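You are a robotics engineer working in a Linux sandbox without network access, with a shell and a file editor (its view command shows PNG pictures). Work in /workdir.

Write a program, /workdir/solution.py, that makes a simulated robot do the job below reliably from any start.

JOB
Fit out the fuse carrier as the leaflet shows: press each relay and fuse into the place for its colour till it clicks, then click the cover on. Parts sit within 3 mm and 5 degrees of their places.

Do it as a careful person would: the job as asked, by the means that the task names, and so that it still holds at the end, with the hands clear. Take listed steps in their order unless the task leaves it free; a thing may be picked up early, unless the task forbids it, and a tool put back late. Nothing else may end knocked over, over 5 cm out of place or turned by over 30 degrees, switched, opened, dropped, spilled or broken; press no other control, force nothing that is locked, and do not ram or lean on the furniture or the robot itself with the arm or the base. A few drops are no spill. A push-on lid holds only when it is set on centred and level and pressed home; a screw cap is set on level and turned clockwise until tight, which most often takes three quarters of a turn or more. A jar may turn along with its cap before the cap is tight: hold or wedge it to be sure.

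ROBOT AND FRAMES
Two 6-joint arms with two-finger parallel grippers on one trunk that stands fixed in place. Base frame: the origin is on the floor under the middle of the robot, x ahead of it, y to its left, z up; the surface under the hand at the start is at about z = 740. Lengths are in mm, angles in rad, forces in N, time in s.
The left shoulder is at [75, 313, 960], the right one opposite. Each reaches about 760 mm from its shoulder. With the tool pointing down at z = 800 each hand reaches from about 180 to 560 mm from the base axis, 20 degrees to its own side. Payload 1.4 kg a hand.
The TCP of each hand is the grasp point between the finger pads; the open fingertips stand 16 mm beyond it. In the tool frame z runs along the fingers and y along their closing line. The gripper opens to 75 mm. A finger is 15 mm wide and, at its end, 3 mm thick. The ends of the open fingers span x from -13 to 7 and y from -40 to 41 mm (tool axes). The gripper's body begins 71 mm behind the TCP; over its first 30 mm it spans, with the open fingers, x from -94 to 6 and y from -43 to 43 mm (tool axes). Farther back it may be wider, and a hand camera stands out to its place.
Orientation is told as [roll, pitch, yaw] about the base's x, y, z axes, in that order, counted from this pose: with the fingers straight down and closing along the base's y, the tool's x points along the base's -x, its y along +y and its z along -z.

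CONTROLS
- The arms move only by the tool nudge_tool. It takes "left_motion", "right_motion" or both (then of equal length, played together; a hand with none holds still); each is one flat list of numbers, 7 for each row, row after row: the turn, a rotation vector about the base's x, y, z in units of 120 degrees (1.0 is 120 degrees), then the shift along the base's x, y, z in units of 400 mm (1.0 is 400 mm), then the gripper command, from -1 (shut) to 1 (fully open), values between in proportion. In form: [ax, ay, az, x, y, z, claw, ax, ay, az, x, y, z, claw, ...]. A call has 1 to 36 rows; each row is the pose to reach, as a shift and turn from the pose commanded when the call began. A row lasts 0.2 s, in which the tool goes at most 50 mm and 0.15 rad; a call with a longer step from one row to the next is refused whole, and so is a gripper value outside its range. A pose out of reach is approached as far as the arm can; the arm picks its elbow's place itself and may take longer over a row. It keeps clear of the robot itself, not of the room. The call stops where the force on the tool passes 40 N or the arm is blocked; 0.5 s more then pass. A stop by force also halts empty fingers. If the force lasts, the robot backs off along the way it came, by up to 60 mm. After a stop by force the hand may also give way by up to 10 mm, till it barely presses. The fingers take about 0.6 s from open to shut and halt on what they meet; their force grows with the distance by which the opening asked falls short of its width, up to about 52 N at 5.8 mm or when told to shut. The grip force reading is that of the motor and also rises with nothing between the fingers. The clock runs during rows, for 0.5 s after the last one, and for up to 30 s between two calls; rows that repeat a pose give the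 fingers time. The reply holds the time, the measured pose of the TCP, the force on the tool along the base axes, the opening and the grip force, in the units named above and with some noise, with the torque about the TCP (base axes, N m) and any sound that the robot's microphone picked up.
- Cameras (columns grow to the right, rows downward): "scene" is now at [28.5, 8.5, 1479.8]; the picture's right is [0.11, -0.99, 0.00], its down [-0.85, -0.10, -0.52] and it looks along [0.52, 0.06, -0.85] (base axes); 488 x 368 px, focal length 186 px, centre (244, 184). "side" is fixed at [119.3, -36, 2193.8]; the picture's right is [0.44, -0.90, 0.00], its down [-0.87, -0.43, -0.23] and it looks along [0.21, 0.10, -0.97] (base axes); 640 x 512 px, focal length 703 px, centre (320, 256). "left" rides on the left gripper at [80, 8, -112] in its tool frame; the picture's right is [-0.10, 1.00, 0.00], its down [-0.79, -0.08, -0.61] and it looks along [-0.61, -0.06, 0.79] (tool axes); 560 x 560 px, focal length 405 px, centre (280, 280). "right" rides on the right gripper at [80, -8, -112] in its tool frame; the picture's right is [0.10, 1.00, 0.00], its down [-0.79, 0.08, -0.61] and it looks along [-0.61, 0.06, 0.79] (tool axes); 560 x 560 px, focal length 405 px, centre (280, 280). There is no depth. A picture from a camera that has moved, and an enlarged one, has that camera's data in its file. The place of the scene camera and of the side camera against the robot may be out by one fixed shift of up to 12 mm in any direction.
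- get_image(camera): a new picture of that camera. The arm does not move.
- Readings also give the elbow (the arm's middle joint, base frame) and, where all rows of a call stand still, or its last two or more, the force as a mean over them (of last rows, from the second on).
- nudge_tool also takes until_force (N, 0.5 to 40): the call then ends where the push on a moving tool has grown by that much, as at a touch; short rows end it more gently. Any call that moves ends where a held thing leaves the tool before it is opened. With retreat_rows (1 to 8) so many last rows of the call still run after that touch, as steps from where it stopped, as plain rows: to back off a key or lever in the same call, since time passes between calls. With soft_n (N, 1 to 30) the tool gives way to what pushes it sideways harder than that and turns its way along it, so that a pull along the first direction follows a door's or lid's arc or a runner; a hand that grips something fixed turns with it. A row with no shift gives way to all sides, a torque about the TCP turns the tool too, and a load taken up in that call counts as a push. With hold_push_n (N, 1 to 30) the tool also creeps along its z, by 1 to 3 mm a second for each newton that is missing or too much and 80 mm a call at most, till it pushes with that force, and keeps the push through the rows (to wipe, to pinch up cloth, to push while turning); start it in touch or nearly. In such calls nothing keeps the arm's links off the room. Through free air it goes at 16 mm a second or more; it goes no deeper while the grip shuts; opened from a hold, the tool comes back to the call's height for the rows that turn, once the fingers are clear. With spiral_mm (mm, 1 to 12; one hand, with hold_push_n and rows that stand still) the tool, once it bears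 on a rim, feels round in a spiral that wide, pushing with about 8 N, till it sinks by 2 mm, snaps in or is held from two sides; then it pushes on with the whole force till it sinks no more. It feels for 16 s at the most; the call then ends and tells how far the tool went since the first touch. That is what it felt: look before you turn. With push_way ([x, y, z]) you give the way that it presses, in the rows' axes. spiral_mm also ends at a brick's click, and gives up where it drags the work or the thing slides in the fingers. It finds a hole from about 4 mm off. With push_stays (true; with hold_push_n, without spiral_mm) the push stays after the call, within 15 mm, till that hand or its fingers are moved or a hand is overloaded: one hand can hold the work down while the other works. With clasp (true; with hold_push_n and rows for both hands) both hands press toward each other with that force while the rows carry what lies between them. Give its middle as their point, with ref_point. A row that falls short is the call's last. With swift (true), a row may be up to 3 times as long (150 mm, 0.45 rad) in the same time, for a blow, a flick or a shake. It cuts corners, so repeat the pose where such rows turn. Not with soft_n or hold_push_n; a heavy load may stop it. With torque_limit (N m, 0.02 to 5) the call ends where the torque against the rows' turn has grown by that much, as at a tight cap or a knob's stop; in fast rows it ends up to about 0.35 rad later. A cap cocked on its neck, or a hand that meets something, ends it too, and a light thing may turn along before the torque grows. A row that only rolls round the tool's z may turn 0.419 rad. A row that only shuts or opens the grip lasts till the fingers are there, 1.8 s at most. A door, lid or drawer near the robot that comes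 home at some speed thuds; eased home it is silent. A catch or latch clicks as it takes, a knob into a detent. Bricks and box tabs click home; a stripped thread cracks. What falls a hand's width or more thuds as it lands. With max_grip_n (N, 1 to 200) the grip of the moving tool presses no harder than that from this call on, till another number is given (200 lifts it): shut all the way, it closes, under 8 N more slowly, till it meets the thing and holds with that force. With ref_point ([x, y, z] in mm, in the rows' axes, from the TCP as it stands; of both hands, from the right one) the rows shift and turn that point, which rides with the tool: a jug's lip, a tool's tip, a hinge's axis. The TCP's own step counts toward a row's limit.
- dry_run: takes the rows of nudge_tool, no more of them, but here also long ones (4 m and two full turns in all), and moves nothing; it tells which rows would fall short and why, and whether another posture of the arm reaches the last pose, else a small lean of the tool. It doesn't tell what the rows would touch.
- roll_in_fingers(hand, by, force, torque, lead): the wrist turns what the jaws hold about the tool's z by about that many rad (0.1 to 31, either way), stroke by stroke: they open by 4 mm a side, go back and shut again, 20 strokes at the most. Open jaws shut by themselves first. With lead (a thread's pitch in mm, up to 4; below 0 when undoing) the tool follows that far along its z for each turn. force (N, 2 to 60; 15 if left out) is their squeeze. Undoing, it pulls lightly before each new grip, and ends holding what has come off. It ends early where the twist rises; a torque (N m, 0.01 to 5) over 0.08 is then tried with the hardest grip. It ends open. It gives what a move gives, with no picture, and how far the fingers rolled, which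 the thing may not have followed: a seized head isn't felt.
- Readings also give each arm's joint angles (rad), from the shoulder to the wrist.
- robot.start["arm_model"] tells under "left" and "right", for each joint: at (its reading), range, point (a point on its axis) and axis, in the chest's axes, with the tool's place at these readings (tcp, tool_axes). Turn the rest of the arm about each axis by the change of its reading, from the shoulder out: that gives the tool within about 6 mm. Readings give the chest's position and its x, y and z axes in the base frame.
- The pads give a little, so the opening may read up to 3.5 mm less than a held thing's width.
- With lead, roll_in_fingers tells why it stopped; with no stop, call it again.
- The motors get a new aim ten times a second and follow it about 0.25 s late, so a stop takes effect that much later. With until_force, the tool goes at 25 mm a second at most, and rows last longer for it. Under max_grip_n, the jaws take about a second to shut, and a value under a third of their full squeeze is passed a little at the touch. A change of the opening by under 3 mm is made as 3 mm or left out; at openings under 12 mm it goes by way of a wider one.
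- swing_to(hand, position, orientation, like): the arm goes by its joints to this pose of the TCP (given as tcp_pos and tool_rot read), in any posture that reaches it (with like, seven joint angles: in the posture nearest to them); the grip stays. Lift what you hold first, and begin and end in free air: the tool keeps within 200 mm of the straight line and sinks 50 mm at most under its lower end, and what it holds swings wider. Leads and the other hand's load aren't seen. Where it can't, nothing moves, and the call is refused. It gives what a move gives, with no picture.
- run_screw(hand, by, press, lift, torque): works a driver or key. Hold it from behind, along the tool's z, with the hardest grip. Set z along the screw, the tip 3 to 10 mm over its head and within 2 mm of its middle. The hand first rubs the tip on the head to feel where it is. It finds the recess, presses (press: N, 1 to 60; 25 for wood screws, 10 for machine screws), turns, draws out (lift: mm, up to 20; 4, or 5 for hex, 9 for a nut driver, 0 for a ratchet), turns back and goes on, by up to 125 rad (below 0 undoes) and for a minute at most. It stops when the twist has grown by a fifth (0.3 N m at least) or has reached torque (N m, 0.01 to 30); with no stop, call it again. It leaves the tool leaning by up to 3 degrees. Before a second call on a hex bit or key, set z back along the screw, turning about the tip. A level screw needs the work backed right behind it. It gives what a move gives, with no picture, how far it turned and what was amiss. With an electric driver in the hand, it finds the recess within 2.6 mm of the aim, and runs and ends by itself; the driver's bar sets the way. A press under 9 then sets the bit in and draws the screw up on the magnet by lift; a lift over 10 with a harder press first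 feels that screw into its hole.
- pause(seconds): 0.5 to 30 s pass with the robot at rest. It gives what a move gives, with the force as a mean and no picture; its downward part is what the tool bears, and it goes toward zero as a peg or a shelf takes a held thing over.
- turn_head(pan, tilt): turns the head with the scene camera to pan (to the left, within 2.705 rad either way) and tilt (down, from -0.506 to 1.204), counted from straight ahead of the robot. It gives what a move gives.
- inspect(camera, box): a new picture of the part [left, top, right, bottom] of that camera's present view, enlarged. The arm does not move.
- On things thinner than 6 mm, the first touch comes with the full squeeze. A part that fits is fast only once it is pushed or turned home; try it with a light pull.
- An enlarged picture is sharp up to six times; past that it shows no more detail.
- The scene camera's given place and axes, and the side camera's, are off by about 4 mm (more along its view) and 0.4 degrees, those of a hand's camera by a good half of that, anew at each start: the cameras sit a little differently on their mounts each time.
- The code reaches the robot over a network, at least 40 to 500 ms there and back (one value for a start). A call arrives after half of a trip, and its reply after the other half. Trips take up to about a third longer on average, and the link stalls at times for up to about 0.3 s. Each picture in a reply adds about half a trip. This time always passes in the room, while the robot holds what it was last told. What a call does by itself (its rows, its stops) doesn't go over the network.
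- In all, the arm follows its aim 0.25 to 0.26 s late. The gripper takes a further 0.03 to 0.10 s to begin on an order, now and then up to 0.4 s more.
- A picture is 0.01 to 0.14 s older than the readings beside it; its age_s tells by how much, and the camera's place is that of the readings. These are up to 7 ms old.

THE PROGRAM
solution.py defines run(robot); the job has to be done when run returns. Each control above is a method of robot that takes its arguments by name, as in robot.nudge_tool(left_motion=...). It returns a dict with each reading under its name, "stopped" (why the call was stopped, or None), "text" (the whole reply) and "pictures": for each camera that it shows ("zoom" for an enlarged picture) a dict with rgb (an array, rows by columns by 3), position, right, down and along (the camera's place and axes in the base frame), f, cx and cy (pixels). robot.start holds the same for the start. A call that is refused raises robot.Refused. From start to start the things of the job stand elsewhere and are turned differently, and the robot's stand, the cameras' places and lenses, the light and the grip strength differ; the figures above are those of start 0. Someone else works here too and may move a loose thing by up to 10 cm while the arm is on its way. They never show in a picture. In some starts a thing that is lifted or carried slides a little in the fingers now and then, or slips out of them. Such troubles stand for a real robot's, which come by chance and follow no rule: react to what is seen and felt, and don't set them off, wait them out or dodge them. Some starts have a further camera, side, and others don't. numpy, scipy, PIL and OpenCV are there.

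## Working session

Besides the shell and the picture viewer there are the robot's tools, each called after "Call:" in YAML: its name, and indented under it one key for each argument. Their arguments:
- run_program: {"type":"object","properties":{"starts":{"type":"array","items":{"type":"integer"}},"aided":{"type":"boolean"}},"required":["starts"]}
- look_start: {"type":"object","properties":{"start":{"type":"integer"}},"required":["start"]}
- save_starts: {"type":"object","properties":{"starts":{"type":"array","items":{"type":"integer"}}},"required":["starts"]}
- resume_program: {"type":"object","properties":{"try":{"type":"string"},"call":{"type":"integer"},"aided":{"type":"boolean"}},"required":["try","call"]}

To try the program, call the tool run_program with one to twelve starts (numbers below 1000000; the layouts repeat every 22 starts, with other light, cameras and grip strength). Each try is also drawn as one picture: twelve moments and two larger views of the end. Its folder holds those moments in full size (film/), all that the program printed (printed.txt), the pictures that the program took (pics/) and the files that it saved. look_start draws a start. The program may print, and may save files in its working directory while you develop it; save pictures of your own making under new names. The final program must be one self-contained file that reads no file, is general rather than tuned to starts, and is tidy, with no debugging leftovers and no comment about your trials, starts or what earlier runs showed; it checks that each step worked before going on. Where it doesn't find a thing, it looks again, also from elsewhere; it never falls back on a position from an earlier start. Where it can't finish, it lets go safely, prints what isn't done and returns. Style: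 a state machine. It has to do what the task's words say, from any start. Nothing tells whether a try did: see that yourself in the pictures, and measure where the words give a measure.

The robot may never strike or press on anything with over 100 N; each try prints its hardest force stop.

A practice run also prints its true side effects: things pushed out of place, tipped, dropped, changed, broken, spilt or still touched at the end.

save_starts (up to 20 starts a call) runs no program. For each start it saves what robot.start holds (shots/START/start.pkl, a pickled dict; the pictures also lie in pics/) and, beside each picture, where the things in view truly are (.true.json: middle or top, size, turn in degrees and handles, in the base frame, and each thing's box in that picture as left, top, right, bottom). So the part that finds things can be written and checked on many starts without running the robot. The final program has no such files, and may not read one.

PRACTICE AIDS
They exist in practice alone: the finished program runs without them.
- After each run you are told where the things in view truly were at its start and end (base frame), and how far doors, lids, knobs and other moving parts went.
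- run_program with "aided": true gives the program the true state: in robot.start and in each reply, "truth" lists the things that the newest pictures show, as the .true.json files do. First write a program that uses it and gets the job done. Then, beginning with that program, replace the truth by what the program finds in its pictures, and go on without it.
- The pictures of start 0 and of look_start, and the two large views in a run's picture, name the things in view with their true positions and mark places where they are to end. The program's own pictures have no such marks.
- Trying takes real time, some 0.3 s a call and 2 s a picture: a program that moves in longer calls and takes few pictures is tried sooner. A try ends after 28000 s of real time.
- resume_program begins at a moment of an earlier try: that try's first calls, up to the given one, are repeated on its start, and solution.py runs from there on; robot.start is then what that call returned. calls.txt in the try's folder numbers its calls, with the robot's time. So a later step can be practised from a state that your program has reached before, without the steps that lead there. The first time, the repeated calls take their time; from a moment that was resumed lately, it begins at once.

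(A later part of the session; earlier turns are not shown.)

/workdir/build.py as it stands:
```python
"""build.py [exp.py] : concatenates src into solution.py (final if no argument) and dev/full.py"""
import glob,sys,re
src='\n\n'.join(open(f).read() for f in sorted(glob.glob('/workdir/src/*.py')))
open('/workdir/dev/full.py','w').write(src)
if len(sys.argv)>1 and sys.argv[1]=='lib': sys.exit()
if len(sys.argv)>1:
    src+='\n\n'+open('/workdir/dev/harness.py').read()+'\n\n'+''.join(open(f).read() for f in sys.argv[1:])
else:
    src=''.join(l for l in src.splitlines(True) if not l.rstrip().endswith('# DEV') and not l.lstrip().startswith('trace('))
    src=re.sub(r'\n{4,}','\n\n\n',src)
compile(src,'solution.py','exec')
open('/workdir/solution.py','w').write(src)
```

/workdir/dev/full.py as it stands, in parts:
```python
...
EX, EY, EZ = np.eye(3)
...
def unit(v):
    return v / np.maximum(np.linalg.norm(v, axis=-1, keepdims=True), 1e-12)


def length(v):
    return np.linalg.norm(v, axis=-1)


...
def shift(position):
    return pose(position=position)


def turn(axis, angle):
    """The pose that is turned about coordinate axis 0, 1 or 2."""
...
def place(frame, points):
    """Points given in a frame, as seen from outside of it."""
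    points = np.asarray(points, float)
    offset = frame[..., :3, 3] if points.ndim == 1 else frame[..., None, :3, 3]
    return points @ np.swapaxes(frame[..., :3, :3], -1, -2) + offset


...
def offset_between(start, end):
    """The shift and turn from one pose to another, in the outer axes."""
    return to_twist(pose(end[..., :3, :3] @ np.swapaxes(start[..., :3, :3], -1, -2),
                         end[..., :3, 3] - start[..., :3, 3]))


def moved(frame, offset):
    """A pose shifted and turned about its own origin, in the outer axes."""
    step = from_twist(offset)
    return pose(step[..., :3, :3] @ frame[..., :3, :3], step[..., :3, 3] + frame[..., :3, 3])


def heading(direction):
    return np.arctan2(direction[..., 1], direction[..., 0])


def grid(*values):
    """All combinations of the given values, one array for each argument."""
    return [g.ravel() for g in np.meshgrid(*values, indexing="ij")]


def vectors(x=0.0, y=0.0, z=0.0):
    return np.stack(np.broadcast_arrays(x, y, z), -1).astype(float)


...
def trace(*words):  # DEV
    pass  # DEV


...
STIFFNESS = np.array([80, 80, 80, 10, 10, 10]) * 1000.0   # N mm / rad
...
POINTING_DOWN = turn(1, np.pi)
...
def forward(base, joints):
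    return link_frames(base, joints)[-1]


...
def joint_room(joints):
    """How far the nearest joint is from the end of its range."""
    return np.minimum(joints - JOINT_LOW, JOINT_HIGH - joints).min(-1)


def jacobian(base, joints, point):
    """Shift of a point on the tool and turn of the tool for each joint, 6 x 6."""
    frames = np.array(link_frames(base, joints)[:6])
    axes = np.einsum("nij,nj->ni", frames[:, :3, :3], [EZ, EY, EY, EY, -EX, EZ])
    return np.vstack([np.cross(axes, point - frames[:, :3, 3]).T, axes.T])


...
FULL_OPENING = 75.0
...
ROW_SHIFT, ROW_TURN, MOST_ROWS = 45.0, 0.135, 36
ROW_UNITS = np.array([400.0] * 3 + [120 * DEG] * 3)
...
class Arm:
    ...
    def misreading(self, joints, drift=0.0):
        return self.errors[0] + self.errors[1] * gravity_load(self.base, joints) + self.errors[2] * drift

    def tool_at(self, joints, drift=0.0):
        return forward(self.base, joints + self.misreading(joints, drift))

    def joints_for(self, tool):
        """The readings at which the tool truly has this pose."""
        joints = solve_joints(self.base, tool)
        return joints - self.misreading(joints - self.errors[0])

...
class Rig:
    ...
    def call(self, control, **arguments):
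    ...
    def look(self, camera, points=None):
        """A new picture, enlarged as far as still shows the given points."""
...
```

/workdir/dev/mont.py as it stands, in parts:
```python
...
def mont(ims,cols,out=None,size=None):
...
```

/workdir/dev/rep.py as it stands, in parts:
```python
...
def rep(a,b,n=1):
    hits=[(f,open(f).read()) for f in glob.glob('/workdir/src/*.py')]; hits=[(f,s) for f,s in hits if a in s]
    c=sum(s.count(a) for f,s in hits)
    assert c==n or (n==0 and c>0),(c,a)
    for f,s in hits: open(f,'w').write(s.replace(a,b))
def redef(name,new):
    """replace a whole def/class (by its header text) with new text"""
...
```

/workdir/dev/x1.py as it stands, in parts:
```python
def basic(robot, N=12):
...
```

```bash
cd /workdir && cat src/d_carrier.py src/h_robot.py src/i_calibration.py
```

```text
# ------------------------------------------------------------- the carrier
# Its frame lies in the middle of its top, x from F1 to F8 and y toward the relays.

CARRIER_HEIGHT = 34.0
CARRIER_HALF = np.array([125.0, 58.5])
RELAY_PLACES = vectors(56 * (np.arange(4) - 1.5), 26.5)
FUSE_PLACES = vectors(28 * (np.arange(8) - 3.5), -26.5)


def printed_strokes():
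    """The straight white strokes on the carrier: x0, y0, x1, y1 and width."""
    def outline(x, y):
        return [(-x, -y, x, -y, 0.8), (-x, y, x, y, 0.8), (-x, -y, -x, y, 0.8), (x, -y, x, y, 0.8)]

    letter_k = [(-6.15, 16.6, -6.15, 25.2, 1.8)]
    letter_f = [(-5.74, -28.5, -5.74, -20.0, 1.8), (-4.7, -20.2, -0.3, -20.2, 1.4), (-4.7, -24.2, -0.5, -24.2, 1.4)]
    marks = [(RELAY_PLACES, outline(15.8, 12.8) + letter_k), (FUSE_PLACES, outline(5.33, 15.35) + letter_f)]
    return np.vstack([np.array(strokes) + (x, y, x, y, 0) for places, strokes in marks for x, y, _ in places])


def print_samples():
    """Points along the strokes, with each stroke's direction and width."""
    rows = []
    for x0, y0, x1, y1, width in printed_strokes():
        start, run = vectors(x0, y0), vectors(x1 - x0, y1 - y0)
        count = max(1, int(length(run) / 2.5))
        rows += [np.r_[start + run * (i + 0.5) / count, unit(run), width] for i in range(count)]
    rows = np.array(rows)
    return rows[:, :3], rows[:, 3:6], rows[:, 6]


def print_template():
    """The carrier's top at one pixel to the mm."""
    image = np.zeros((112 * 4, 244 * 4), np.float32)
    for x0, y0, x1, y1, width in np.round((printed_strokes() + (122, 56, 122, 56, 0)) * 4).astype(int):
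        cv2.line(image, (x0, y0), (x1, y1), 1, width)
    return blur(cv2.resize(image, (244, 112), interpolation=cv2.INTER_AREA), 1.3)


PRINT_POINTS, PRINT_DIRECTIONS, PRINT_WIDTHS = print_samples()
PRINT_TEMPLATE = print_template()


def match_carrier(view, frame, reach, yaws, scales):
    """Slide the print over the picture near a guess; gives a better guess and a score."""
    half = np.array([122, 56]) + reach
    x, y = np.meshgrid(*(np.arange(-h, h, 0.5) + 0.25 for h in half))
    pixels = view.pixels(place(frame, vectors(x, y)))
    white = np.log(sample(view.rgb.min(-1).astype(np.float32), pixels) + 20)
    ground = cv2.morphologyEx(white, cv2.MORPH_OPEN, np.ones((9, 9)))
    seen = view.shows(pixels)
    if seen.mean() < 0.05:
        return frame, 0.0
    pale = (ground > np.percentile(ground[seen], 20) + 0.45) & seen
    layers = np.dstack([(white - ground) * seen * ~pale, seen, pale]).astype(np.float32)
    layers = blur(cv2.resize(layers, tuple(2 * half), interpolation=cv2.INTER_AREA), 1)
    template = PRINT_TEMPLATE - PRINT_TEMPLATE.mean()
    ones = np.ones_like(template)
    best = (-np.inf, None, None)
    for yaw, scale in itertools.product(yaws, scales):
        linear = turn(2, yaw)[:2, :2] * scale
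        warp = np.column_stack([linear, half - 0.5 - linear @ (half - 0.5)])
        ridges, shown, outside = cv2.split(cv2.warpAffine(
            layers, warp, tuple(2 * half), flags=cv2.INTER_LINEAR | cv2.WARP_INVERSE_MAP))
        agreement, energy, expected, overhang = (
            cv2.matchTemplate(a, b, cv2.TM_CCORR)
            for a, b in ((ridges, template), (ridges ** 2, ones), (shown, template ** 2), (outside, ones)))
        score = agreement / np.sqrt((energy + 5) * (expected + 20)) - overhang / ones.size
        _, top, _, corner = cv2.minMaxLoc(score)
        if top > best[0]:
            best = (top, linear, linear @ (np.array(corner) - reach))
    points = PRINT_POINTS[::5]
    found = view.pixels(place(frame, vectors(*(points[:, :2] @ best[1].T + best[2]).T)))

    def errors(twist):
        return np.r_[(view.pixels(place(frame @ from_twist(twist), points)) - found).ravel(), twist[3:5] * 150]

    return frame @ from_twist(least_squares(errors, np.zeros(6)).x), best[0]


def match_print(view, frame, reach, hidden):
    """Look for each printed stroke up to `reach` mm to either side of where it should be."""
    steps = np.arange(-reach - 2, reach + 2.01, 0.1)
    sideways = np.cross(PRINT_DIRECTIONS, EZ)
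    pixels = view.pixels(place(frame, PRINT_POINTS[:, None] + steps[:, None] * sideways[:, None]))
    profile = cv2.GaussianBlur(sample(view.rgb.min(-1).astype(np.float32), pixels), (21, 1), 3.5)
    flanks = np.where(PRINT_WIDTHS[:, None] > 1, np.maximum(profile[:, 2:-38], profile[:, 38:-2]),
                      np.maximum(profile[:, 8:-32], profile[:, 32:-8]))
    ridge = profile[:, 20:-20] - flanks
    peak, rows = ridge.argmax(1), np.arange(len(ridge))
    height = ridge[rows, peak]
    good = view.shows(pixels).all(1) & ~hidden & (height > 8) & (peak > 0) & (peak < ridge.shape[1] - 1)
    window = np.arange(-15, 16)
    crest = profile[rows[:, None], peak[:, None] + 20 + window] - (profile[rows, peak + 20] - 0.6 * height)[:, None]
    crest = np.maximum(crest, 1e-6)
    offsets = steps[peak + 20] + 0.1 * (crest @ window) / crest.sum(1)
    found, normals = across(view, place(frame, PRINT_POINTS + offsets[:, None] * sideways),
                            PRINT_DIRECTIONS @ frame[:3, :3].T)
    return Matches(view, PRINT_POINTS[good], found[good], normals[good], np.ones(good.sum()))


def fit_carrier(view, frame, spread, blockers=(), reaches=(4, 4, 3, 2, 1.5, 1)):
    """The carrier's exact pose from its print, or None where the print doesn't bear it out."""
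    expected = frame
    hidden = np.zeros(len(PRINT_POINTS), bool)
    for box in blockers:
        hidden |= box.hides(place(frame, PRINT_POINTS), view.eye)
    for reach in reaches:
        matches = match_print(view, frame, reach, hidden)
        if len(matches.points) < 25:
            return None
        frame = fit_pose(frame, [matches], 0.35 * reach, expected, spread)
    close = (np.abs(matches.misses(frame)) < 0.3).sum()
    visible = (view.shows(view.pixels(place(frame, PRINT_POINTS))) & ~hidden).sum()
    trace("  carrier", view.camera, close, visible, offset_between(expected, frame) / [1, 1, 1, DEG, DEG, DEG])
    return frame if close >= max(25, 0.5 * visible) else None


def carrier_guesses(view, table):
    """Poses of the places that are as large and as dark as the carrier's top, best first."""
    x, y = np.meshgrid(np.arange(200, 900, 4.0), np.arange(-640, 640, 4.0))
    pixels = view.pixels(vectors(x, y, table + CARRIER_HEIGHT))
    grey = np.log(sample(view.rgb.mean(-1).astype(np.float32), pixels) + 20)
    grey = (grey - np.median(grey)) * view.shows(pixels)
    offsets = vectors(*np.meshgrid(np.arange(-200, 201, 4.0), np.arange(-200, 201, 4.0)))
    yaws = np.arange(-180, 0, 3) * DEG
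    scores = []
    for yaw in yaws:
        u, v = np.moveaxis(place(turn(2, -yaw), offsets)[..., :2], -1, 0)
        top = (abs(u) < 125) & (abs(v) < 60)
        rims = [(abs(u) < 125) & (abs(v - s * 82) < 20) for s in (-1, 1)]
        rims += [(abs(u - s * 155) < 28) & (abs(v) < 60) for s in (-1, 1)]
        contrasts = [cv2.filter2D(grey, -1, rim / rim.sum() - top / top.sum(), borderType=cv2.BORDER_CONSTANT)
                     for rim in rims]
        scores.append(np.mean(contrasts, 0) + np.min(contrasts, 0))
    scores = np.array(scores)
    for _ in range(3):
        k, row, column = np.unravel_index(scores.argmax(), scores.shape)
        yield shift((x[row, column], y[row, column], table + CARRIER_HEIGHT)) @ turn(2, yaws[k])
        scores[:, np.hypot(x - x[row, column], y - y[row, column]) < 40] = -np.inf
# --------------------------------------------------------------- the robot

FULL_OPENING = 75.0
FINGER_CORNER = np.array([7.0, 0.0, 15.0])   # the fingertip's corner on the camera's side
ROW_SHIFT, ROW_TURN, MOST_ROWS = 45.0, 0.135, 36
ROW_UNITS = np.array([400.0] * 3 + [120 * DEG] * 3)
# Prior spread of what is calibrated: joint offsets, sag, play and the camera's seat.
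ARM_PRIOR = np.array([[0.02, 0.02, 0.02, 0.05, 0.06, 0.06],
                      [1e-5, 0.01, 0.01, 0.01, 0.005, 1e-5],
                      [0.002, 0.001, 0.001, 0.002, 0.003, 0.003],
                      [2.0, 2.0, 5.0, 0.004, 0.004, 0.004]])


def camera_pose(picture):
    axes = np.column_stack([picture["right"], picture["down"], picture["along"]])
    return pose(Rotation.from_matrix(axes).as_matrix(), picture["position"])


class Arm:
    """One arm's latest readings, and what calibration says about its true pose."""

    def __init__(self, name, start):
        self.name = name
        chest = pose(np.transpose(start["chest axes"]), start["chest position"])
        axis, shoulder = place(chest, start["arm_model"][name]["point"][:2])
        self.base = np.array([axis[0], axis[1], shoulder[2]])
        self.errors = np.zeros_like(ARM_PRIOR)
        self.friction = np.array([0.004, 0.012, 0.010, 0.007, 0.006, 0.006])
        self.slack = np.zeros(6)   # by how much the joints' aim leads their readings
        self.drift = np.zeros(6)   # the way that each joint last went, from -1 to 1
        self.joints = None
        self.read(start)
        self.opening = self.width
        self.drawn_mount = inverse(forward(self.base, self.joints)) @ camera_pose(start["pictures"][name])
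        self.part = None           # what the hand holds
        self.hold = None           # and its pose in the tool frame

    def read(self, reply):
        turned = pose(Rotation.from_euler("xyz", reply[self.name + "_tool_rot"]).as_matrix())
        self.note_pose(shift(reply[self.name + "_tcp_pos"]) @ turned @ POINTING_DOWN)
        self.width = reply[self.name + "_width"]
        self.force = np.array(reply[self.name + "_contact_force"])
        self.torque = np.array(reply[self.name + "_ft_torque"]) * 1000

    def note_pose(self, reading):
        joints = solve_joints(self.base, reading)
        if self.joints is not None:
            self.drift = np.clip(self.drift + (joints - self.joints) / 0.002, -1, 1)
            self.slack = self.slack - (joints - self.joints)
        self.joints = joints

    def misreading(self, joints, drift=0.0):
        return self.errors[0] + self.errors[1] * gravity_load(self.base, joints) + self.errors[2] * drift

    def tool_at(self, joints, drift=0.0):
        return forward(self.base, joints + self.misreading(joints, drift))

    def joints_for(self, tool):
        """The readings at which the tool truly has this pose."""
        joints = solve_joints(self.base, tool)
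        return joints - self.misreading(joints - self.errors[0])

    @property
    def tool(self):
        return self.tool_at(self.joints, self.drift)

    @property
    def mount(self):
        return self.drawn_mount @ from_twist(self.errors[3])


class Rig:
    """The robot's controls, in terms of joint paths and calibrated pictures."""

    def __init__(self, robot):
        self.robot = robot
        self.arms = [Arm(name, robot.start) for name in ("left", "right")]
        self.lenses = dict(robot.start["pictures"])
        self.head_error = np.eye(4)
        self.reply = robot.start
        self.clicks = 0

    def other(self, arm):
        return self.arms[arm is self.arms[0]]

    def call(self, control, **arguments):
        try:
            reply = getattr(self.robot, control)(**arguments)
        except self.robot.Refused as refusal:
            raise Setback(f"{control} was refused: {refusal}") from refusal
        if "left_tcp_pos" in reply:
            self.reply = reply
            for arm in self.arms:
                arm.read(reply)
        self.clicks += "click" in reply["text"]
        return reply

    # Pictures

    def lens(self, camera, frame=None):
        """A camera's whole field of view, as it stands or at a given pose, without a new picture."""
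        picture = self.lenses[camera]
        if frame is None:
            arm = next((a for a in self.arms if a.name == camera), None)
            frame = arm.tool @ arm.mount if arm else camera_pose(picture) @ self.head_error
        return View(camera, picture["rgb"], picture["f"], np.array([picture["cx"], picture["cy"]]) - 0.5, frame)

    def look(self, camera, points=None):
        """A new picture, enlarged as far as still shows the given points."""
        if points is None:
            reply = self.call("get_image", camera=camera)
        else:
            lens = self.lens(camera)
            pixels = np.clip(lens.pixels(points), 0, lens.size)
            size = lens.size * np.clip((np.ptp(pixels, axis=0) / lens.size).max(), 1 / 6, 1)
            corner = np.clip((pixels.min(0) + pixels.max(0) - size) / 2, 0, lens.size - size)
            reply = self.call("inspect", camera=camera, box=[round(v) for v in np.r_[corner, corner + size]])
        picture = reply["pictures"].get("zoom") or reply["pictures"][camera]
        view = View(camera, np.ascontiguousarray(picture["rgb"]), picture["f"],
                    np.array([picture["cx"], picture["cy"]]) - 0.5, camera_pose(picture) @ self.head_error)
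        for arm in self.arms:
            if arm.name == camera:
                arm.note_pose(camera_pose(picture) @ inverse(arm.drawn_mount))
                view.frame = arm.tool @ arm.mount
        trace("view", view, self)
        return view

    def turn_head(self, pan, tilt):
        self.call("turn_head", pan=float(pan), tilt=float(tilt))
        self.call("pause", seconds=0.5)
        self.lenses["scene"] = self.call("get_image", camera="scene")["pictures"]["scene"]

    # Motion

    def send(self, arm, aims, **options):
        """Aim the joints at each of these in turn; tells why the arm stopped, if it did."""
        rows, last = [], arm.joints + arm.slack
        for aim in aims:
            for count in itertools.count(1):
                part = np.linspace(last, aim, count + 1)
                tools = forward(arm.base, part)
                steps = offset_between(tools[:-1], tools[1:])
                if length(steps[:, :3]).max() < ROW_SHIFT and length(steps[:, 3:]).max() < ROW_TURN:
                    break
            rows.extend(part[1:])
            last = aim
        for first in range(0, len(rows), MOST_ROWS):
            batch = np.array(rows[first:first + MOST_ROWS])
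            offsets = offset_between(forward(arm.base, arm.joints + arm.slack), forward(arm.base, batch)) / ROW_UNITS
            claw = np.full(len(batch), np.clip(2 * arm.opening / FULL_OPENING - 1, -1, 1))
            motion = np.column_stack([offsets[:, 3:], offsets[:, :3], claw]).ravel().tolist()
            stopped = self.call("nudge_tool", **{arm.name + "_motion": motion}, **options)["stopped"]
            arm.slack = batch[-1] - arm.joints
            if stopped:
                trace("  stopped", arm.name, stopped)
                levers = jacobian(arm.base, arm.joints, forward(arm.base, arm.joints)[:3, 3])
                arm.slack = -levers.T @ np.r_[arm.force, arm.torque] / STIFFNESS
                return stopped
        return None

    def follow(self, arm, path, **options):
        """Go through free air along a joint path, leading each joint by what its friction takes."""
        path = np.atleast_2d(path)
        steps = np.diff(np.vstack([arm.joints, path]), axis=0)
        lead = arm.friction * np.clip(steps / 0.002, -1, 1)
        stopped = self.send(arm, path + lead, **options)
        if not stopped:
            lag = arm.slack * np.sign(steps[-1])
            arm.friction += 0.15 * (np.abs(steps[-1]) > 0.004) * (np.clip(lag, 0, 0.04) - arm.friction)
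            arm.slack = np.clip(arm.slack, -1.5 * arm.friction - 0.004, 1.5 * arm.friction + 0.004)
        return stopped

    def set_opening(self, arm, opening, **options):
        arm.opening = opening
        return self.send(arm, [arm.joints + arm.slack], **options)
# ------------------------------------------------------------- calibration

class Calibration:
    """Fits both arms' errors and the carrier's pose to all sightings of the carrier."""

    SIGHTING_SPREAD = np.array([0.6, 0.6, 0.6, 0.003, 0.003, 0.003])
    CARRIER_SPREAD = np.array([15.0, 15.0, 3.0, 0.03])

    def __init__(self, arms, carrier):
        self.arms = arms
        self.first_guess = self.carrier = carrier
        self.correction = np.zeros(4)
        self.sightings = {arm.name: [] for arm in arms}
        self.fingertips = {}

    def add(self, arm, view, carrier):
        self.sightings[arm.name].append((arm.joints, arm.drift, inverse(view.frame) @ carrier))

    def carrier_at(self, correction):
        x, y, z, yaw = correction * self.CARRIER_SPREAD
        return self.first_guess @ shift((x, y, z)) @ turn(2, yaw)

    def solve(self):
        data = {}
        for arm in self.arms:
            if self.sightings[arm.name]:
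                joints, drifts, seen = map(np.array, zip(*self.sightings[arm.name]))
                data[arm.name] = joints, gravity_load(arm.base, joints), drifts, seen

        def residuals(unknowns):
            back = inverse(self.carrier_at(unknowns[:4]))
            out = [unknowns]
            for arm, (offset, sag, play, seat) in zip(self.arms, unknowns[4:].reshape(2, 4, 6) * ARM_PRIOR):
                mount = arm.drawn_mount @ from_twist(seat)
                if arm.name in data:
                    joints, loads, drifts, seen = data[arm.name]
                    tools = forward(arm.base, joints + offset + sag * loads + play * drifts)
                    misses = (to_twist(back @ tools @ mount @ seen) / self.SIGHTING_SPREAD).ravel()
                    out.append(misses / (1 + (misses / 8) ** 2) ** 0.25)
                if arm.name in self.fingertips:
                    out.append((place(mount, self.fingertips[arm.name]) - FINGER_CORNER) / 0.25)
            return np.concatenate(out)

        start = np.concatenate([self.correction] + [(arm.errors / ARM_PRIOR).ravel() for arm in self.arms])
        unknowns = least_squares(residuals, start, method="lm", xtol=1e-3, ftol=1e-3).x
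        self.correction = unknowns[:4]
        self.carrier = self.carrier_at(self.correction)
        for arm, errors in zip(self.arms, unknowns[4:].reshape(2, 4, 6)):
            arm.errors = errors * ARM_PRIOR
```

```bash
cd /workdir && cat dev/harness.py dev/off.py dev/rep.py dev/x1.py dev/x2.py dev/truth.py dev/mont.py
```

```text
import pickle as _pk, time as _time, os as _os
np.set_printoptions(precision=2, suppress=True, linewidth=250)
_LOG = open('log.txt', 'w'); _N = [0]; _T0 = _time.time(); _CALLS = [0]; _TRUTH = [None]
_os.makedirs('views', exist_ok=True)
def trace(*w):
    if w and isinstance(w[0], str) and w[0] == 'view':
        v, rig = w[1:]; _N[0] += 1; v.n = _N[0]
        d = dict(v.__dict__); d['rgb'] = cv2.imencode('.png', v.rgb[..., ::-1], [cv2.IMWRITE_PNG_COMPRESSION, 1])[1]
        if v.free is not None: d['free'] = cv2.imencode('.png', v.free)[1]
        d['arms'] = {a.name: dict(joints=a.joints, drift=a.drift, tool=a.tool, width=a.width, hold=a.hold, mount=a.mount) for a in rig.arms}
        d['truth'] = _TRUTH[0]; d['call'] = _CALLS[0]
        _pk.dump(d, open(f'views/{_N[0]:04d}.pkl', 'wb')); return
    s = ' '.join(f'{x:.2f}' if isinstance(x, (float, np.floating)) else ' '.join(str(x).split()) if isinstance(x, np.ndarray) else str(x) for x in w)
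    print(f'c{_CALLS[0]} v{_N[0]} {_time.time()-_T0:.0f}s {s}', file=_LOG, flush=True)
_call = Rig.call
def _logged(self, control, **k):
    _CALLS[0] += 1
    r = _call(self, control, **k)
    _TRUTH[0] = r.get('truth', _TRUTH[0])
    x = [l for l in r['text'].split('\n') if not l.startswith(('left_', 'right_', 't:', 'chest', 'head', 'right joints', 'left joints', 'stopped in'))]
    if x and control not in ('inspect', 'get_image'): trace('  TEXT', ' | '.join(x)[:300])
    return r
Rig.call = _logged
import sys,pickle,glob,time; sys.path.insert(0,'/workdir/dev')
import full
from full import *
from mont import mont
np.set_printoptions(precision=2,suppress=True,linewidth=200)
def verbose(on=True): full.trace=(lambda *a: print(*a) if a[0]!='view' else None) if on else (lambda *a:None)
def lv(run,n):
    d=pickle.load(open(f'/workdir/runs/{run}/views/{n:04d}.pkl','rb'))
    v=View(d['camera'],cv2.imdecode(d['rgb'],1)[...,::-1].copy(),d['focal'],d['centre'],d['frame'],None if d['free'] is None else cv2.imdecode(d['free'],0))
    for k in d:
        if k not in ('rgb','free'): setattr(v,k,d[k])
    return v
def nv(run): return len(glob.glob(f'/workdir/runs/{run}/views/*.pkl'))
def bgr(v,g=.7): return (255*(v.rgb[...,::-1]/255.)**g).astype(np.uint8)
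def dots(im,uv,c=(0,0,255),r=1):
    for u in np.reshape(uv,(-1,2)):
        if abs(u).max()<5000: cv2.circle(im,tuple(int(round(x*16)) for x in u),int(r*16),c,-1,cv2.LINE_AA,4)
    return im
def label(im,t): cv2.putText(im,str(t),(4,18),0,.6,(255,0,255),2); return im
D6=np.array([1,1,1,DEG,DEG,DEG])
import glob
def rep(a,b,n=1):
    hits=[(f,open(f).read()) for f in glob.glob('/workdir/src/*.py')]; hits=[(f,s) for f,s in hits if a in s]
    c=sum(s.count(a) for f,s in hits)
    assert c==n or (n==0 and c>0),(c,a)
    for f,s in hits: open(f,'w').write(s.replace(a,b))
def redef(name,new):
    """replace a whole def/class (by its header text) with new text"""
    hits=[]
    for f in glob.glob('/workdir/src/*.py'):
        L=open(f).read().split('\n')
        hits+=[(f,L,i) for i,l in enumerate(L) if l.lstrip().startswith(name)]
    assert len(hits)==1,(name,len(hits))
    f,L,i=hits[0]; ind=len(L[i])-len(L[i].lstrip()); j=i+1
    while j<len(L) and (not L[j].strip() or len(L[j])-len(L[j].lstrip())>ind): j+=1
    while not L[j-1].strip(): j-=1
    if not new.strip():
        while not L[i-1].strip(): i-=1
    open(f,'w').write('\n'.join(L[:i]+(new.strip('\n').split('\n') if new.strip() else [])+L[j:]))
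def basic(robot, N=12):
    rig = Rig(robot)
    for arm in rig.arms:
        s = np.sign(arm.base[1])
        rig.follow(arm, [[s*1.1, -0.1, 1.9, 1.3, 0, 0]])
    rig.turn_head(0, 1.0)
    view = rig.look('scene', vectors(*grid((250, 800), (-450, 450)), 770))
    C = None
    for g in carrier_guesses(view, 740):
        v = rig.look('scene', place(g, vectors(*grid((-170, 170), (-100, 100)))))
        T, sc = max((match_carrier(v, g @ turn(2, f), 35, np.arange(-8, 9, 2)*DEG, (.98, 1, 1.02)) for f in (0, np.pi)), key=lambda a: a[1])
        trace('guess', g[:3, 3], sc, offset_between(g, T))
        C = fit_carrier(v, T, spread_of(20, .02))
        if C is not None: break
    seen = inverse(v.frame) @ C; head = v.frame
    p = v.on_level(v.pixels(C[:3, 3]), 740+CARRIER_HEIGHT)
    cal = Calibration(rig.arms, shift(p) @ turn(2, heading(C[:3, 0])))
    rng = np.random.default_rng(0)
    for arm in rig.arms:
        pics = []; k = 0
        while k < N:
            az = heading(cal.carrier[:3, 3]-arm.base)
            R = turn(2, az+rng.uniform(-1.9, 1.9)*min(k/3, 1)) @ turn(1, rng.uniform(-.6, .6)) @ turn(0, rng.uniform(-.5, .5)) @ POINTING_DOWN
            d = R[:3, :3] @ unit(np.array([-.33, 0, .95])); dist = rng.uniform(220, 360) if k else 380
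            tool = shift(cal.carrier[:3, 3]-d*dist-R[:3, :3] @ arm.mount[:3, 3]) @ R
            q = arm.joints_for(tool)
            if joint_room(q) < .05 or tool[2, 3] < 850 or tool[0, 3] > 540: continue
            k += 1
            rig.follow(arm, q); e = arm.joints-q
            v = rig.look(arm.name); pics.append(v.rgb)
            wide = len(cal.sightings[arm.name]) < 1
            T, sc = match_carrier(v, cal.carrier, 50 if wide else 20, np.arange(-10, 11, 2)*DEG if wide else np.arange(-4, 5, 2)*DEG, (.92, .96, 1, 1.04, 1.08) if wide else (.97, 1, 1.03))
            trace('match', sc, e*1000, arm.friction*1000)
            T = fit_carrier(v, T, spread_of(30, .2))
            if T is not None: cal.add(arm, v, T); cal.solve()
        tip = find_fingertips(pics, v, arm.drawn_mount, arm.width)
        trace('tip', place(arm.drawn_mount, tip), place(arm.mount, tip))
        cal.fingertips[arm.name] = tip; cal.solve()
        trace(arm.errors[0]/DEG, arm.errors[1]/DEG, arm.errors[2]/DEG, arm.errors[3], cal.carrier[:3, 3])
        rig.follow(arm, [[np.sign(arm.base[1])*1.1, -0.1, 1.9, 1.3, 0, 0]])
    rig.head_error = inverse(head) @ cal.carrier @ inverse(seen); trace('head', to_twist(rig.head_error)/[1,1,1,DEG,DEG,DEG])
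    _pk.dump((cal.sightings, cal.fingertips, cal.carrier, {a.name: (a.drawn_mount, a.errors) for a in rig.arms}), open('cal.pkl', 'wb'))
    return rig, cal
def run(robot):
    rig, cal = basic(robot, 20)
    rng = np.random.default_rng(1)
    for arm in rig.arms:
        for k in range(6):
            tool = shift(cal.carrier[:3, 3]+[rng.uniform(-30, 10), np.sign(arm.base[1])*rng.uniform(30, 90), 60]) @ turn(1, -.5) @ POINTING_DOWN
            q = arm.joints_for(tool); E = []
            if joint_room(q) < .1: continue
            for i in range(6):
                rig.follow(arm, q); E.append(offset_between(arm.tool_at(arm.joints), tool)[:3])
            trace('settle', q[2], length(np.array(E)), np.array(E)[1:].std(0), arm.friction*1000)
        rig.follow(arm, [[np.sign(arm.base[1])*1.1, -0.1, 1.9, 1.3, 0, 0]])
    for x in (150, 500):
        for y in (-700, -230, 240):
            rig.look('scene', vectors(*grid((x, x+370), (y, y+480)), 740))
import json,glob,numpy as np
def things(s):
    out=[]
    for f in glob.glob(f'/workdir/shots/{s}/pics/*.true.json'):
        for t in json.load(open(f))['things']:
            if not any(o['name']==t['name'] and o['centre']==t['centre'] for o in out): out.append(t)
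    return out
import sys,cv2,numpy as np
def mont(ims,cols,out=None,size=None):
    if size: ims=[cv2.resize(i,size,interpolation=cv2.INTER_AREA if size[0]<i.shape[1] else cv2.INTER_CUBIC) for i in ims]
    h=max(i.shape[0] for i in ims);w=max(i.shape[1] for i in ims)
    rows=(len(ims)+cols-1)//cols
    M=np.zeros((rows*h,cols*w,3),np.uint8)
    for k,i in enumerate(ims):
        M[k//cols*h:k//cols*h+i.shape[0],k%cols*w:k%cols*w+i.shape[1]]=i
    if out: cv2.imwrite(out,M)
    return M
if __name__=='__main__':
    mont([cv2.imread(f) for f in sys.argv[3:]],int(sys.argv[2]),sys.argv[1])
```

View /workdir/start0/pics/000_scene.png

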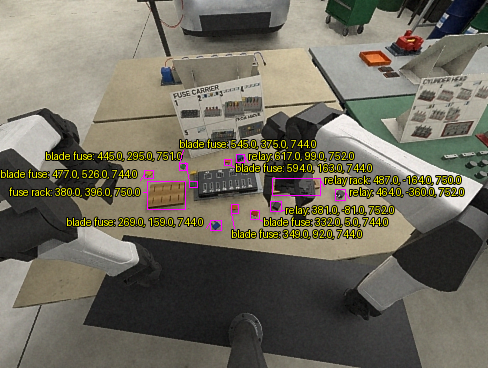

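View /workdir/start0/pics/000_side.png

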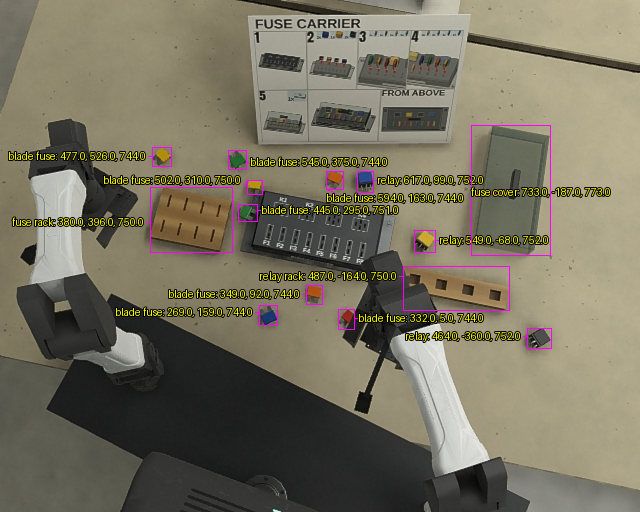

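```bash
cd /workdir && ls runs/003_start0/pics v | head -120; cat shots/0/pics/000_scene.true.json | head -c 2500; ls shots/0/pics
```

```text
runs/003_start0/pics:
000_left.json
000_left.png
000_right.json
000_right.png
000_scene.json
000_scene.png
000_side.json
000_side.png
001_zoom.json
001_zoom.png
002_zoom.json
002_zoom.png
003_zoom.json
003_zoom.png
004_zoom.json
004_zoom.png
005_zoom.json
005_zoom.png
006_zoom.json
006_zoom.png
007_zoom.json
007_zoom.png
008_zoom.json
008_zoom.png
009_zoom.json
009_zoom.png
010_zoom.json
010_zoom.png
011_zoom.json
011_zoom.png
012_zoom.json
012_zoom.png
013_zoom.json
013_zoom.png

v:
m1.png
m2.png
m3.png
m4.png
{"time_s": 0.0, "things": [{"name": "blade fuse", "centre": [445.0, 295.0, 751.0], "size": [9.0, 29.0, 34.0], "yaw": 104.0, "tilt": 108, "foot_top_z": [740.0, 761.0], "box": [189, 181, 197, 187]}, {"name": "blade fuse", "centre": [477.0, 526.0, 744.0], "size": [9.0, 29.0, 34.0], "yaw": 159.0, "tilt": 90, "foot_top_z": [740.0, 749.0], "box": [144, 170, 153, 178]}, {"name": "blade fuse", "centre": [332.0, 5.0, 744.0], "size": [9.0, 29.0, 34.0], "yaw": 164.0, "tilt": 90, "foot_top_z": [740.0, 749.0], "box": [250, 210, 259, 219]}, {"name": "blade fuse", "centre": [349.0, 92.0, 744.0], "size": [9.0, 29.0, 34.0], "yaw": -167.0, "tilt": 90, "foot_top_z": [740.0, 749.0], "box": [231, 204, 238, 213]}, {"name": "blade fuse", "centre": [269.0, 159.0, 744.0], "size": [9.0, 29.0, 34.0], "yaw": -129.0, "tilt": 90, "foot_top_z": [740.0, 749.0], "box": [210, 220, 221, 230]}, {"name": "blade fuse", "centre": [545.0, 375.0, 744.0], "size": [9.0, 29.0, 34.0], "yaw": -118.0, "tilt": 90, "foot_top_z": [740.0, 749.0], "box": [179, 163, 187, 170]}, {"name": "blade fuse", "centre": [594.0, 163.0, 744.0], "size": [9.0, 29.0, 34.0], "yaw": 179.0, "tilt":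 90, "foot_top_z": [740.0, 749.0], "box": [224, 159, 231, 165]}, {"name": "blade fuse", "centre": [502.0, 310.0, 750.0], "size": [9.0, 29.0, 34.0], "yaw": 17.0, "tilt": 110, "foot_top_z": [740.0, 760.0]}, {"name": "relay", "centre": [464.0, -360.0, 752.0], "size": [30.0, 24.0, 39.0], "yaw": 56.0, "tilt": 90, "foot_top_z": [740.0, 764.0], "box": [335, 189, 345, 200]}, {"name": "relay", "centre": [549.0, -68.0, 752.0], "size": [30.0, 24.0, 39.0], "yaw": 77.0, "tilt": 90, "foot_top_z": [740.0, 764.0]}, {"name": "relay", "centre": [381.0, -81.0, 752.0], "size": [30.0, 24.0, 39.0], "yaw": -24.0, "tilt": 90, "foot_top_z": [740.0, 764.0], "box": [270, 201, 281, 211]}, {"name": "relay", "centre": [617.0, 99.0, 752.0], "size": [30.0, 24.0, 39.0], "yaw": 123.0, "tilt": 90, "foot_top_z": [740.0, 764.0], "box": [236, 154, 244, 162]}, {"name": "fuse cover", "centre": [733.0, -187.0, 773.0], "size": [257.0, 123.0, 67.0], "yaw": 15.0, "tilt": 0, "foot_top_z": [740.0, 807.0]}, {"name": "fuse rack", "centre": [380.0, 396.0, 750.0], "size": [150.0, 112.0, 20.0], "yaw": -76.0, "tilt": 0, "foot_top_z": [740.0, 760.0], "box": [147, 181, 185, 209]}, {"name": "relay rack", "centre": [487.0, -164.0, 750.0], "size": [220.0, 48.0, 20.0], "yaw": -76.0, "tilt": 0, "foot_top_z": [740.0, 760.0], "box": [272, 178, 320, 195]}]}000_left.json
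000_left.png
000_left.true.json
000_right.json
000_right.png
000_right.true.json
000_scene.json
000_scene.png
000_scene.true.json
000_side.json
000_side.png
000_side.true.json
```

```bash
cd /workdir && python3 - <<'E'
import sys; sys.path.insert(0,'dev')
from mont import mont
import cv2,glob
f=sorted(glob.glob('runs/003_start0/pics/*zoom.png'))
mont([cv2.imread(x) for x in f[:12]],4,'v/m1.png',(480,384))
E
```

```text
(no output)
```

View /workdir/v/m1.png

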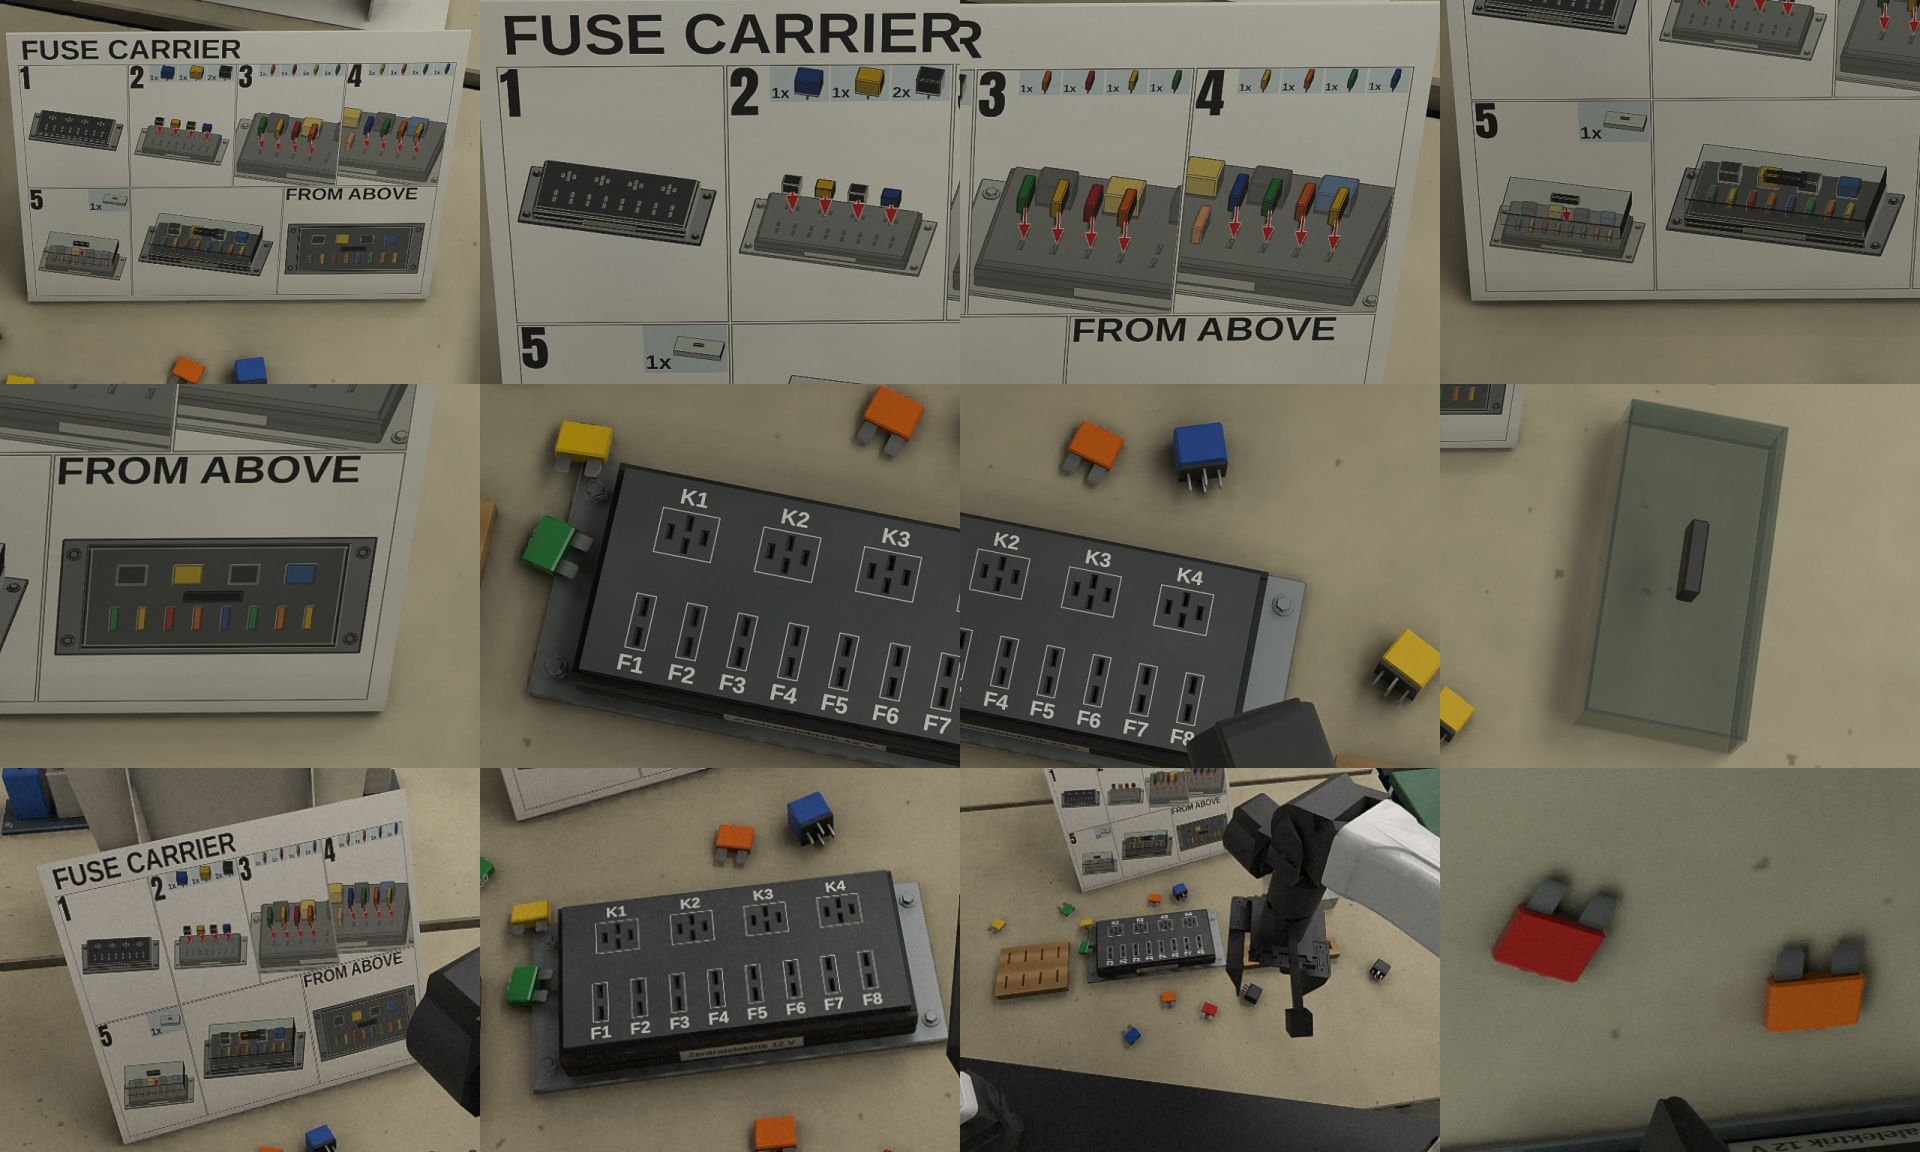

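```bash
cd /workdir && python3 - <<'E'
import sys; sys.path.insert(0,'dev')
from rep import *
rep('''class Arm:
    """One arm's''','''class Lag:
    """Learns by how much each joint rests short of its aim: a steady part, and one from friction."""

    def __init__(self):
        self.parts = np.column_stack([np.zeros(6), [0.004, 0.012, 0.010, 0.007, 0.006, 0.006]])
        self.doubt = np.tile(np.diag([0.01, 0.004]) ** 2, (6, 1, 1))

    def expected(self, way):
        return self.parts[:, 0] + self.parts[:, 1] * way

    def unsettle(self, amount):
        self.doubt += np.diag([0.01, 0.002]) ** 2 * amount ** 2

    def learn(self, way, lag, noise):
        for joint in np.flatnonzero(np.abs(way) > 0.99):
            share = np.array([1, way[joint]])
            pull = self.doubt[joint] @ share
            gain = pull / (share @ pull + noise[joint] ** 2)
            self.parts[joint] += gain * np.clip(lag[joint] - share @ self.parts[joint], -0.06, 0.06)
            self.doubt[joint] -= np.outer(gain, pull)
        self.parts[:, 1] = np.clip(self.parts[:, 1], 0.001, 0.04)


class Arm:
    """One arm's''')
rep('''        self.friction = np.array([0.004, 0.012, 0.010, 0.007, 0.006, 0.006])
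        self.slack = np.zeros(6)   # by how much the joints' aim leads their readings
''','''        self.lag = Lag()
''')
rep('''        self.opening = self.width
''','''        self.aim = self.joints     # where the motors are told to go
        self.opening = self.width
''')
rep('''            self.slack = self.slack - (joints - self.joints)
''','')
rep('''    @property
    def mount(self):''','''    def levers(self, point=None):
        return jacobian(self.base, self.joints + self.misreading(self.joints),
                        self.tool[:3, 3] if point is None else point)

    @property
    def mount(self):''')
redef('def send(','''
    def send(self, arm, aims, **options):
        """Aim the joints at each of these in turn; tells why the arm stopped, if it did."""
        rows, last = [], arm.aim
        for aim in aims:
            for count in itertools.count(1):
                stretch = np.linspace(last, aim, count + 1)
                tools = forward(arm.base, stretch)
                steps = offset_between(tools[:-1], tools[1:])
                if length(steps[:, :3]).max() < ROW_SHIFT and length(steps[:, 3:]).max() < ROW_TURN:
                    break
            rows.extend(stretch[1:])
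            last = aim
        for first in range(0, len(rows), MOST_ROWS):
            batch = np.array(rows[first:first + MOST_ROWS])
            offsets = offset_between(forward(arm.base, arm.aim), forward(arm.base, batch)) / ROW_UNITS
            claw = np.full(len(batch), np.clip(2 * arm.opening / FULL_OPENING - 1, -1, 1))
            motion = np.column_stack([offsets[:, 3:], offsets[:, :3], claw]).ravel().tolist()
            stopped = self.call("nudge_tool", **{arm.name + "_motion": motion}, **options)["stopped"]
            arm.aim = batch[-1]
            if stopped:
                trace("  stopped", arm.name, stopped)
                strain = arm.levers().T @ np.r_[arm.force, arm.torque] / STIFFNESS
                arm.aim = arm.joints + arm.lag.expected(0) - strain
                arm.lag.unsettle(1)
                return stopped
        return None
''')
redef('def follow(','''
    def follow(self, arm, path, free=True):
        """Go along a joint path, leading each joint by its lag. In free air the lag is learnt."""
        path = np.atleast_2d(path)
        steps = np.diff(np.vstack([arm.joints, path]), axis=0)
        ways = list(itertools.accumulate(steps / 0.0012, lambda way, step: np.clip(way + step, -1, 1), initial=0))[1:]
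        stopped = self.send(arm, path + arm.lag.expected(np.array(ways)))
        arm.lag.unsettle(min(np.abs(steps).max(1).sum() + 0.03, 1))
        if free and not stopped:
            noise = length(np.linalg.pinv(arm.levers()) * AIM_SCATTER) + 0.02 * np.minimum(np.abs(steps[-1]), 0.2)
            arm.lag.learn(ways[-1], arm.aim - arm.joints, noise)
        return stopped

    def glide(self, arm, tool, pace=8.0, free=True):
        """Move the tool in a straight line, `pace` mm a row, and ease it to rest."""
        start = arm.tool_at(arm.joints)
        offset = offset_between(start, tool)
        span = max(length(offset[:3]), 150 * length(offset[3:]), 1.0)
        left = [0.0, 0.4]
        while left[-1] < span:
            left.append(left[-1] + min(left[-1] + 0.2, pace))
        shares = 1 - np.array(left[-2::-1]) / span
        return self.follow(arm, arm.joints_for(moved(start, shares[:, None] * offset)), free)
''')
rep("[arm.joints + arm.slack], **options)","[arm.aim], **options)")
rep("ROW_UNITS = ","AIM_SCATTER = np.array([0.4] * 3 + [0.0012] * 3)\nROW_UNITS = ")
E
sed -i 's/arm.friction\*1000/arm.lag.parts.T*1000/' dev/x1.py
cat > dev/x3.py <<'E'
def views_of(rig, arm, p, half, n, rng, dist=(170, 260), tag='', minz=815):
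    got = []
    for k in range(20000):
        az = heading(p-arm.base)
        R = turn(2, az+rng.uniform(-2, 2)) @ turn(1, rng.uniform(-.8, .6)) @ turn(0, rng.uniform(-.7, .7)) @ POINTING_DOWN
        d = R[:3, :3] @ unit(np.array([-.33, 0, .95]))
        tool = shift(p-d*rng.uniform(*dist)-R[:3, :3] @ arm.mount[:3, 3]) @ R
        q = arm.joints_for(tool)
        if joint_room(q) < .05 or tool[2, 3] < minz+20 or tool[0, 3] > 600 or tool[0,3] < 250 or (tool@arm.mount)[2,3] < minz+20 or (tool@arm.mount)[0,3]<200: continue
        if any(d @ g > np.cos(.7*(1-k/20000)) for g in got): continue
        got.append(d)
        up = arm.joints_for(shift(EZ*70) @ arm.tool); up2 = arm.joints_for(shift(EZ*70) @ tool)
        rig.follow(arm, [arm.joints-[0,.2,0,0,0,0], q-[0,.2,0,0,0,0], q])
        v = rig.look(arm.name, p+vectors(*grid((-1, 1), (-1, 1), (-1, 1)))*half)
        trace('look', tag, d)
        if len(got) == n: break
def run(robot):
    rig, cal = basic(robot, 10)
    rng = np.random.default_rng(1)
    rig.look('scene'); truth = _TRUTH[0]; _pk.dump(truth, open('truth.pkl', 'wb'))
    for t in truth:
        if t['name'] in ('relay', 'blade fuse', 'fuse cover'):
            rig.look('scene', np.array(t['centre'])+vectors(*grid((-1, 1), (-1, 1), (-1, 1)))*(150 if 'cover' in t['name'] else 30)*[1,1,.3])
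    L, Rr = rig.arms
    def near(name, p): return np.array(min((t for t in truth if t['name'] == name), key=lambda t: length(np.array(t['centre'][:2])-p))['centre'])
    park = lambda arm: rig.follow(arm, [arm.joints-[0,.3,0,0,0,0], [np.sign(arm.base[1])*1.1, -0.1, 1.9, 1.3, 0, 0]])
    views_of(rig, L, near('blade fuse', (349, 92)), np.array([20, 20, 6]), 7, rng, tag='fuse', minz=790)
    views_of(rig, L, place(cal.carrier, (-125, -55, -15)), np.array([40, 40, 20]), 4, rng, tag='corner')
    # positioning test
    for k in range(8):
        tool = shift(cal.carrier[:3, 3]+[rng.uniform(-30, 60), rng.uniform(-90, 90), 60]) @ turn(1, -rng.uniform(.1, .55)) @ POINTING_DOWN
        q = L.joints_for(shift(EZ*30) @ tool); E = []
        if joint_room(q) < .1: continue
        rig.follow(L, [q+rng.uniform(-.1, .1, 6)-[0,.15,-.1,0,0,0], q])
        for h in (15, 8, 4, 0, -10):
            T = shift(EZ*h) @ tool
            rig.glide(L, T); E.append(offset_between(T, L.tool_at(L.joints))[:3])
        trace('settle', q[2], np.array(E).T.round(1), L.lag.parts.T*1000)
    park(L)
    views_of(rig, Rr, near('relay', (381, -81)), np.array([22, 22, 12]), 7, rng, tag='relay', minz=800)
    views_of(rig, Rr, near('relay', (549, -68)), np.array([22, 22, 12]), 5, rng, tag='relay2')
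    views_of(rig, Rr, place(cal.carrier, (125, -55, -15)), np.array([40, 40, 20]), 4, rng, tag='corner')
    views_of(rig, Rr, near('fuse cover', (0, 0)), np.array([130, 90, 30]), 5, rng, dist=(280, 420), tag='cover')
    park(Rr)
E
python3 build.py dev/x1.py dev/x3.py
```

```text
(no output)
```

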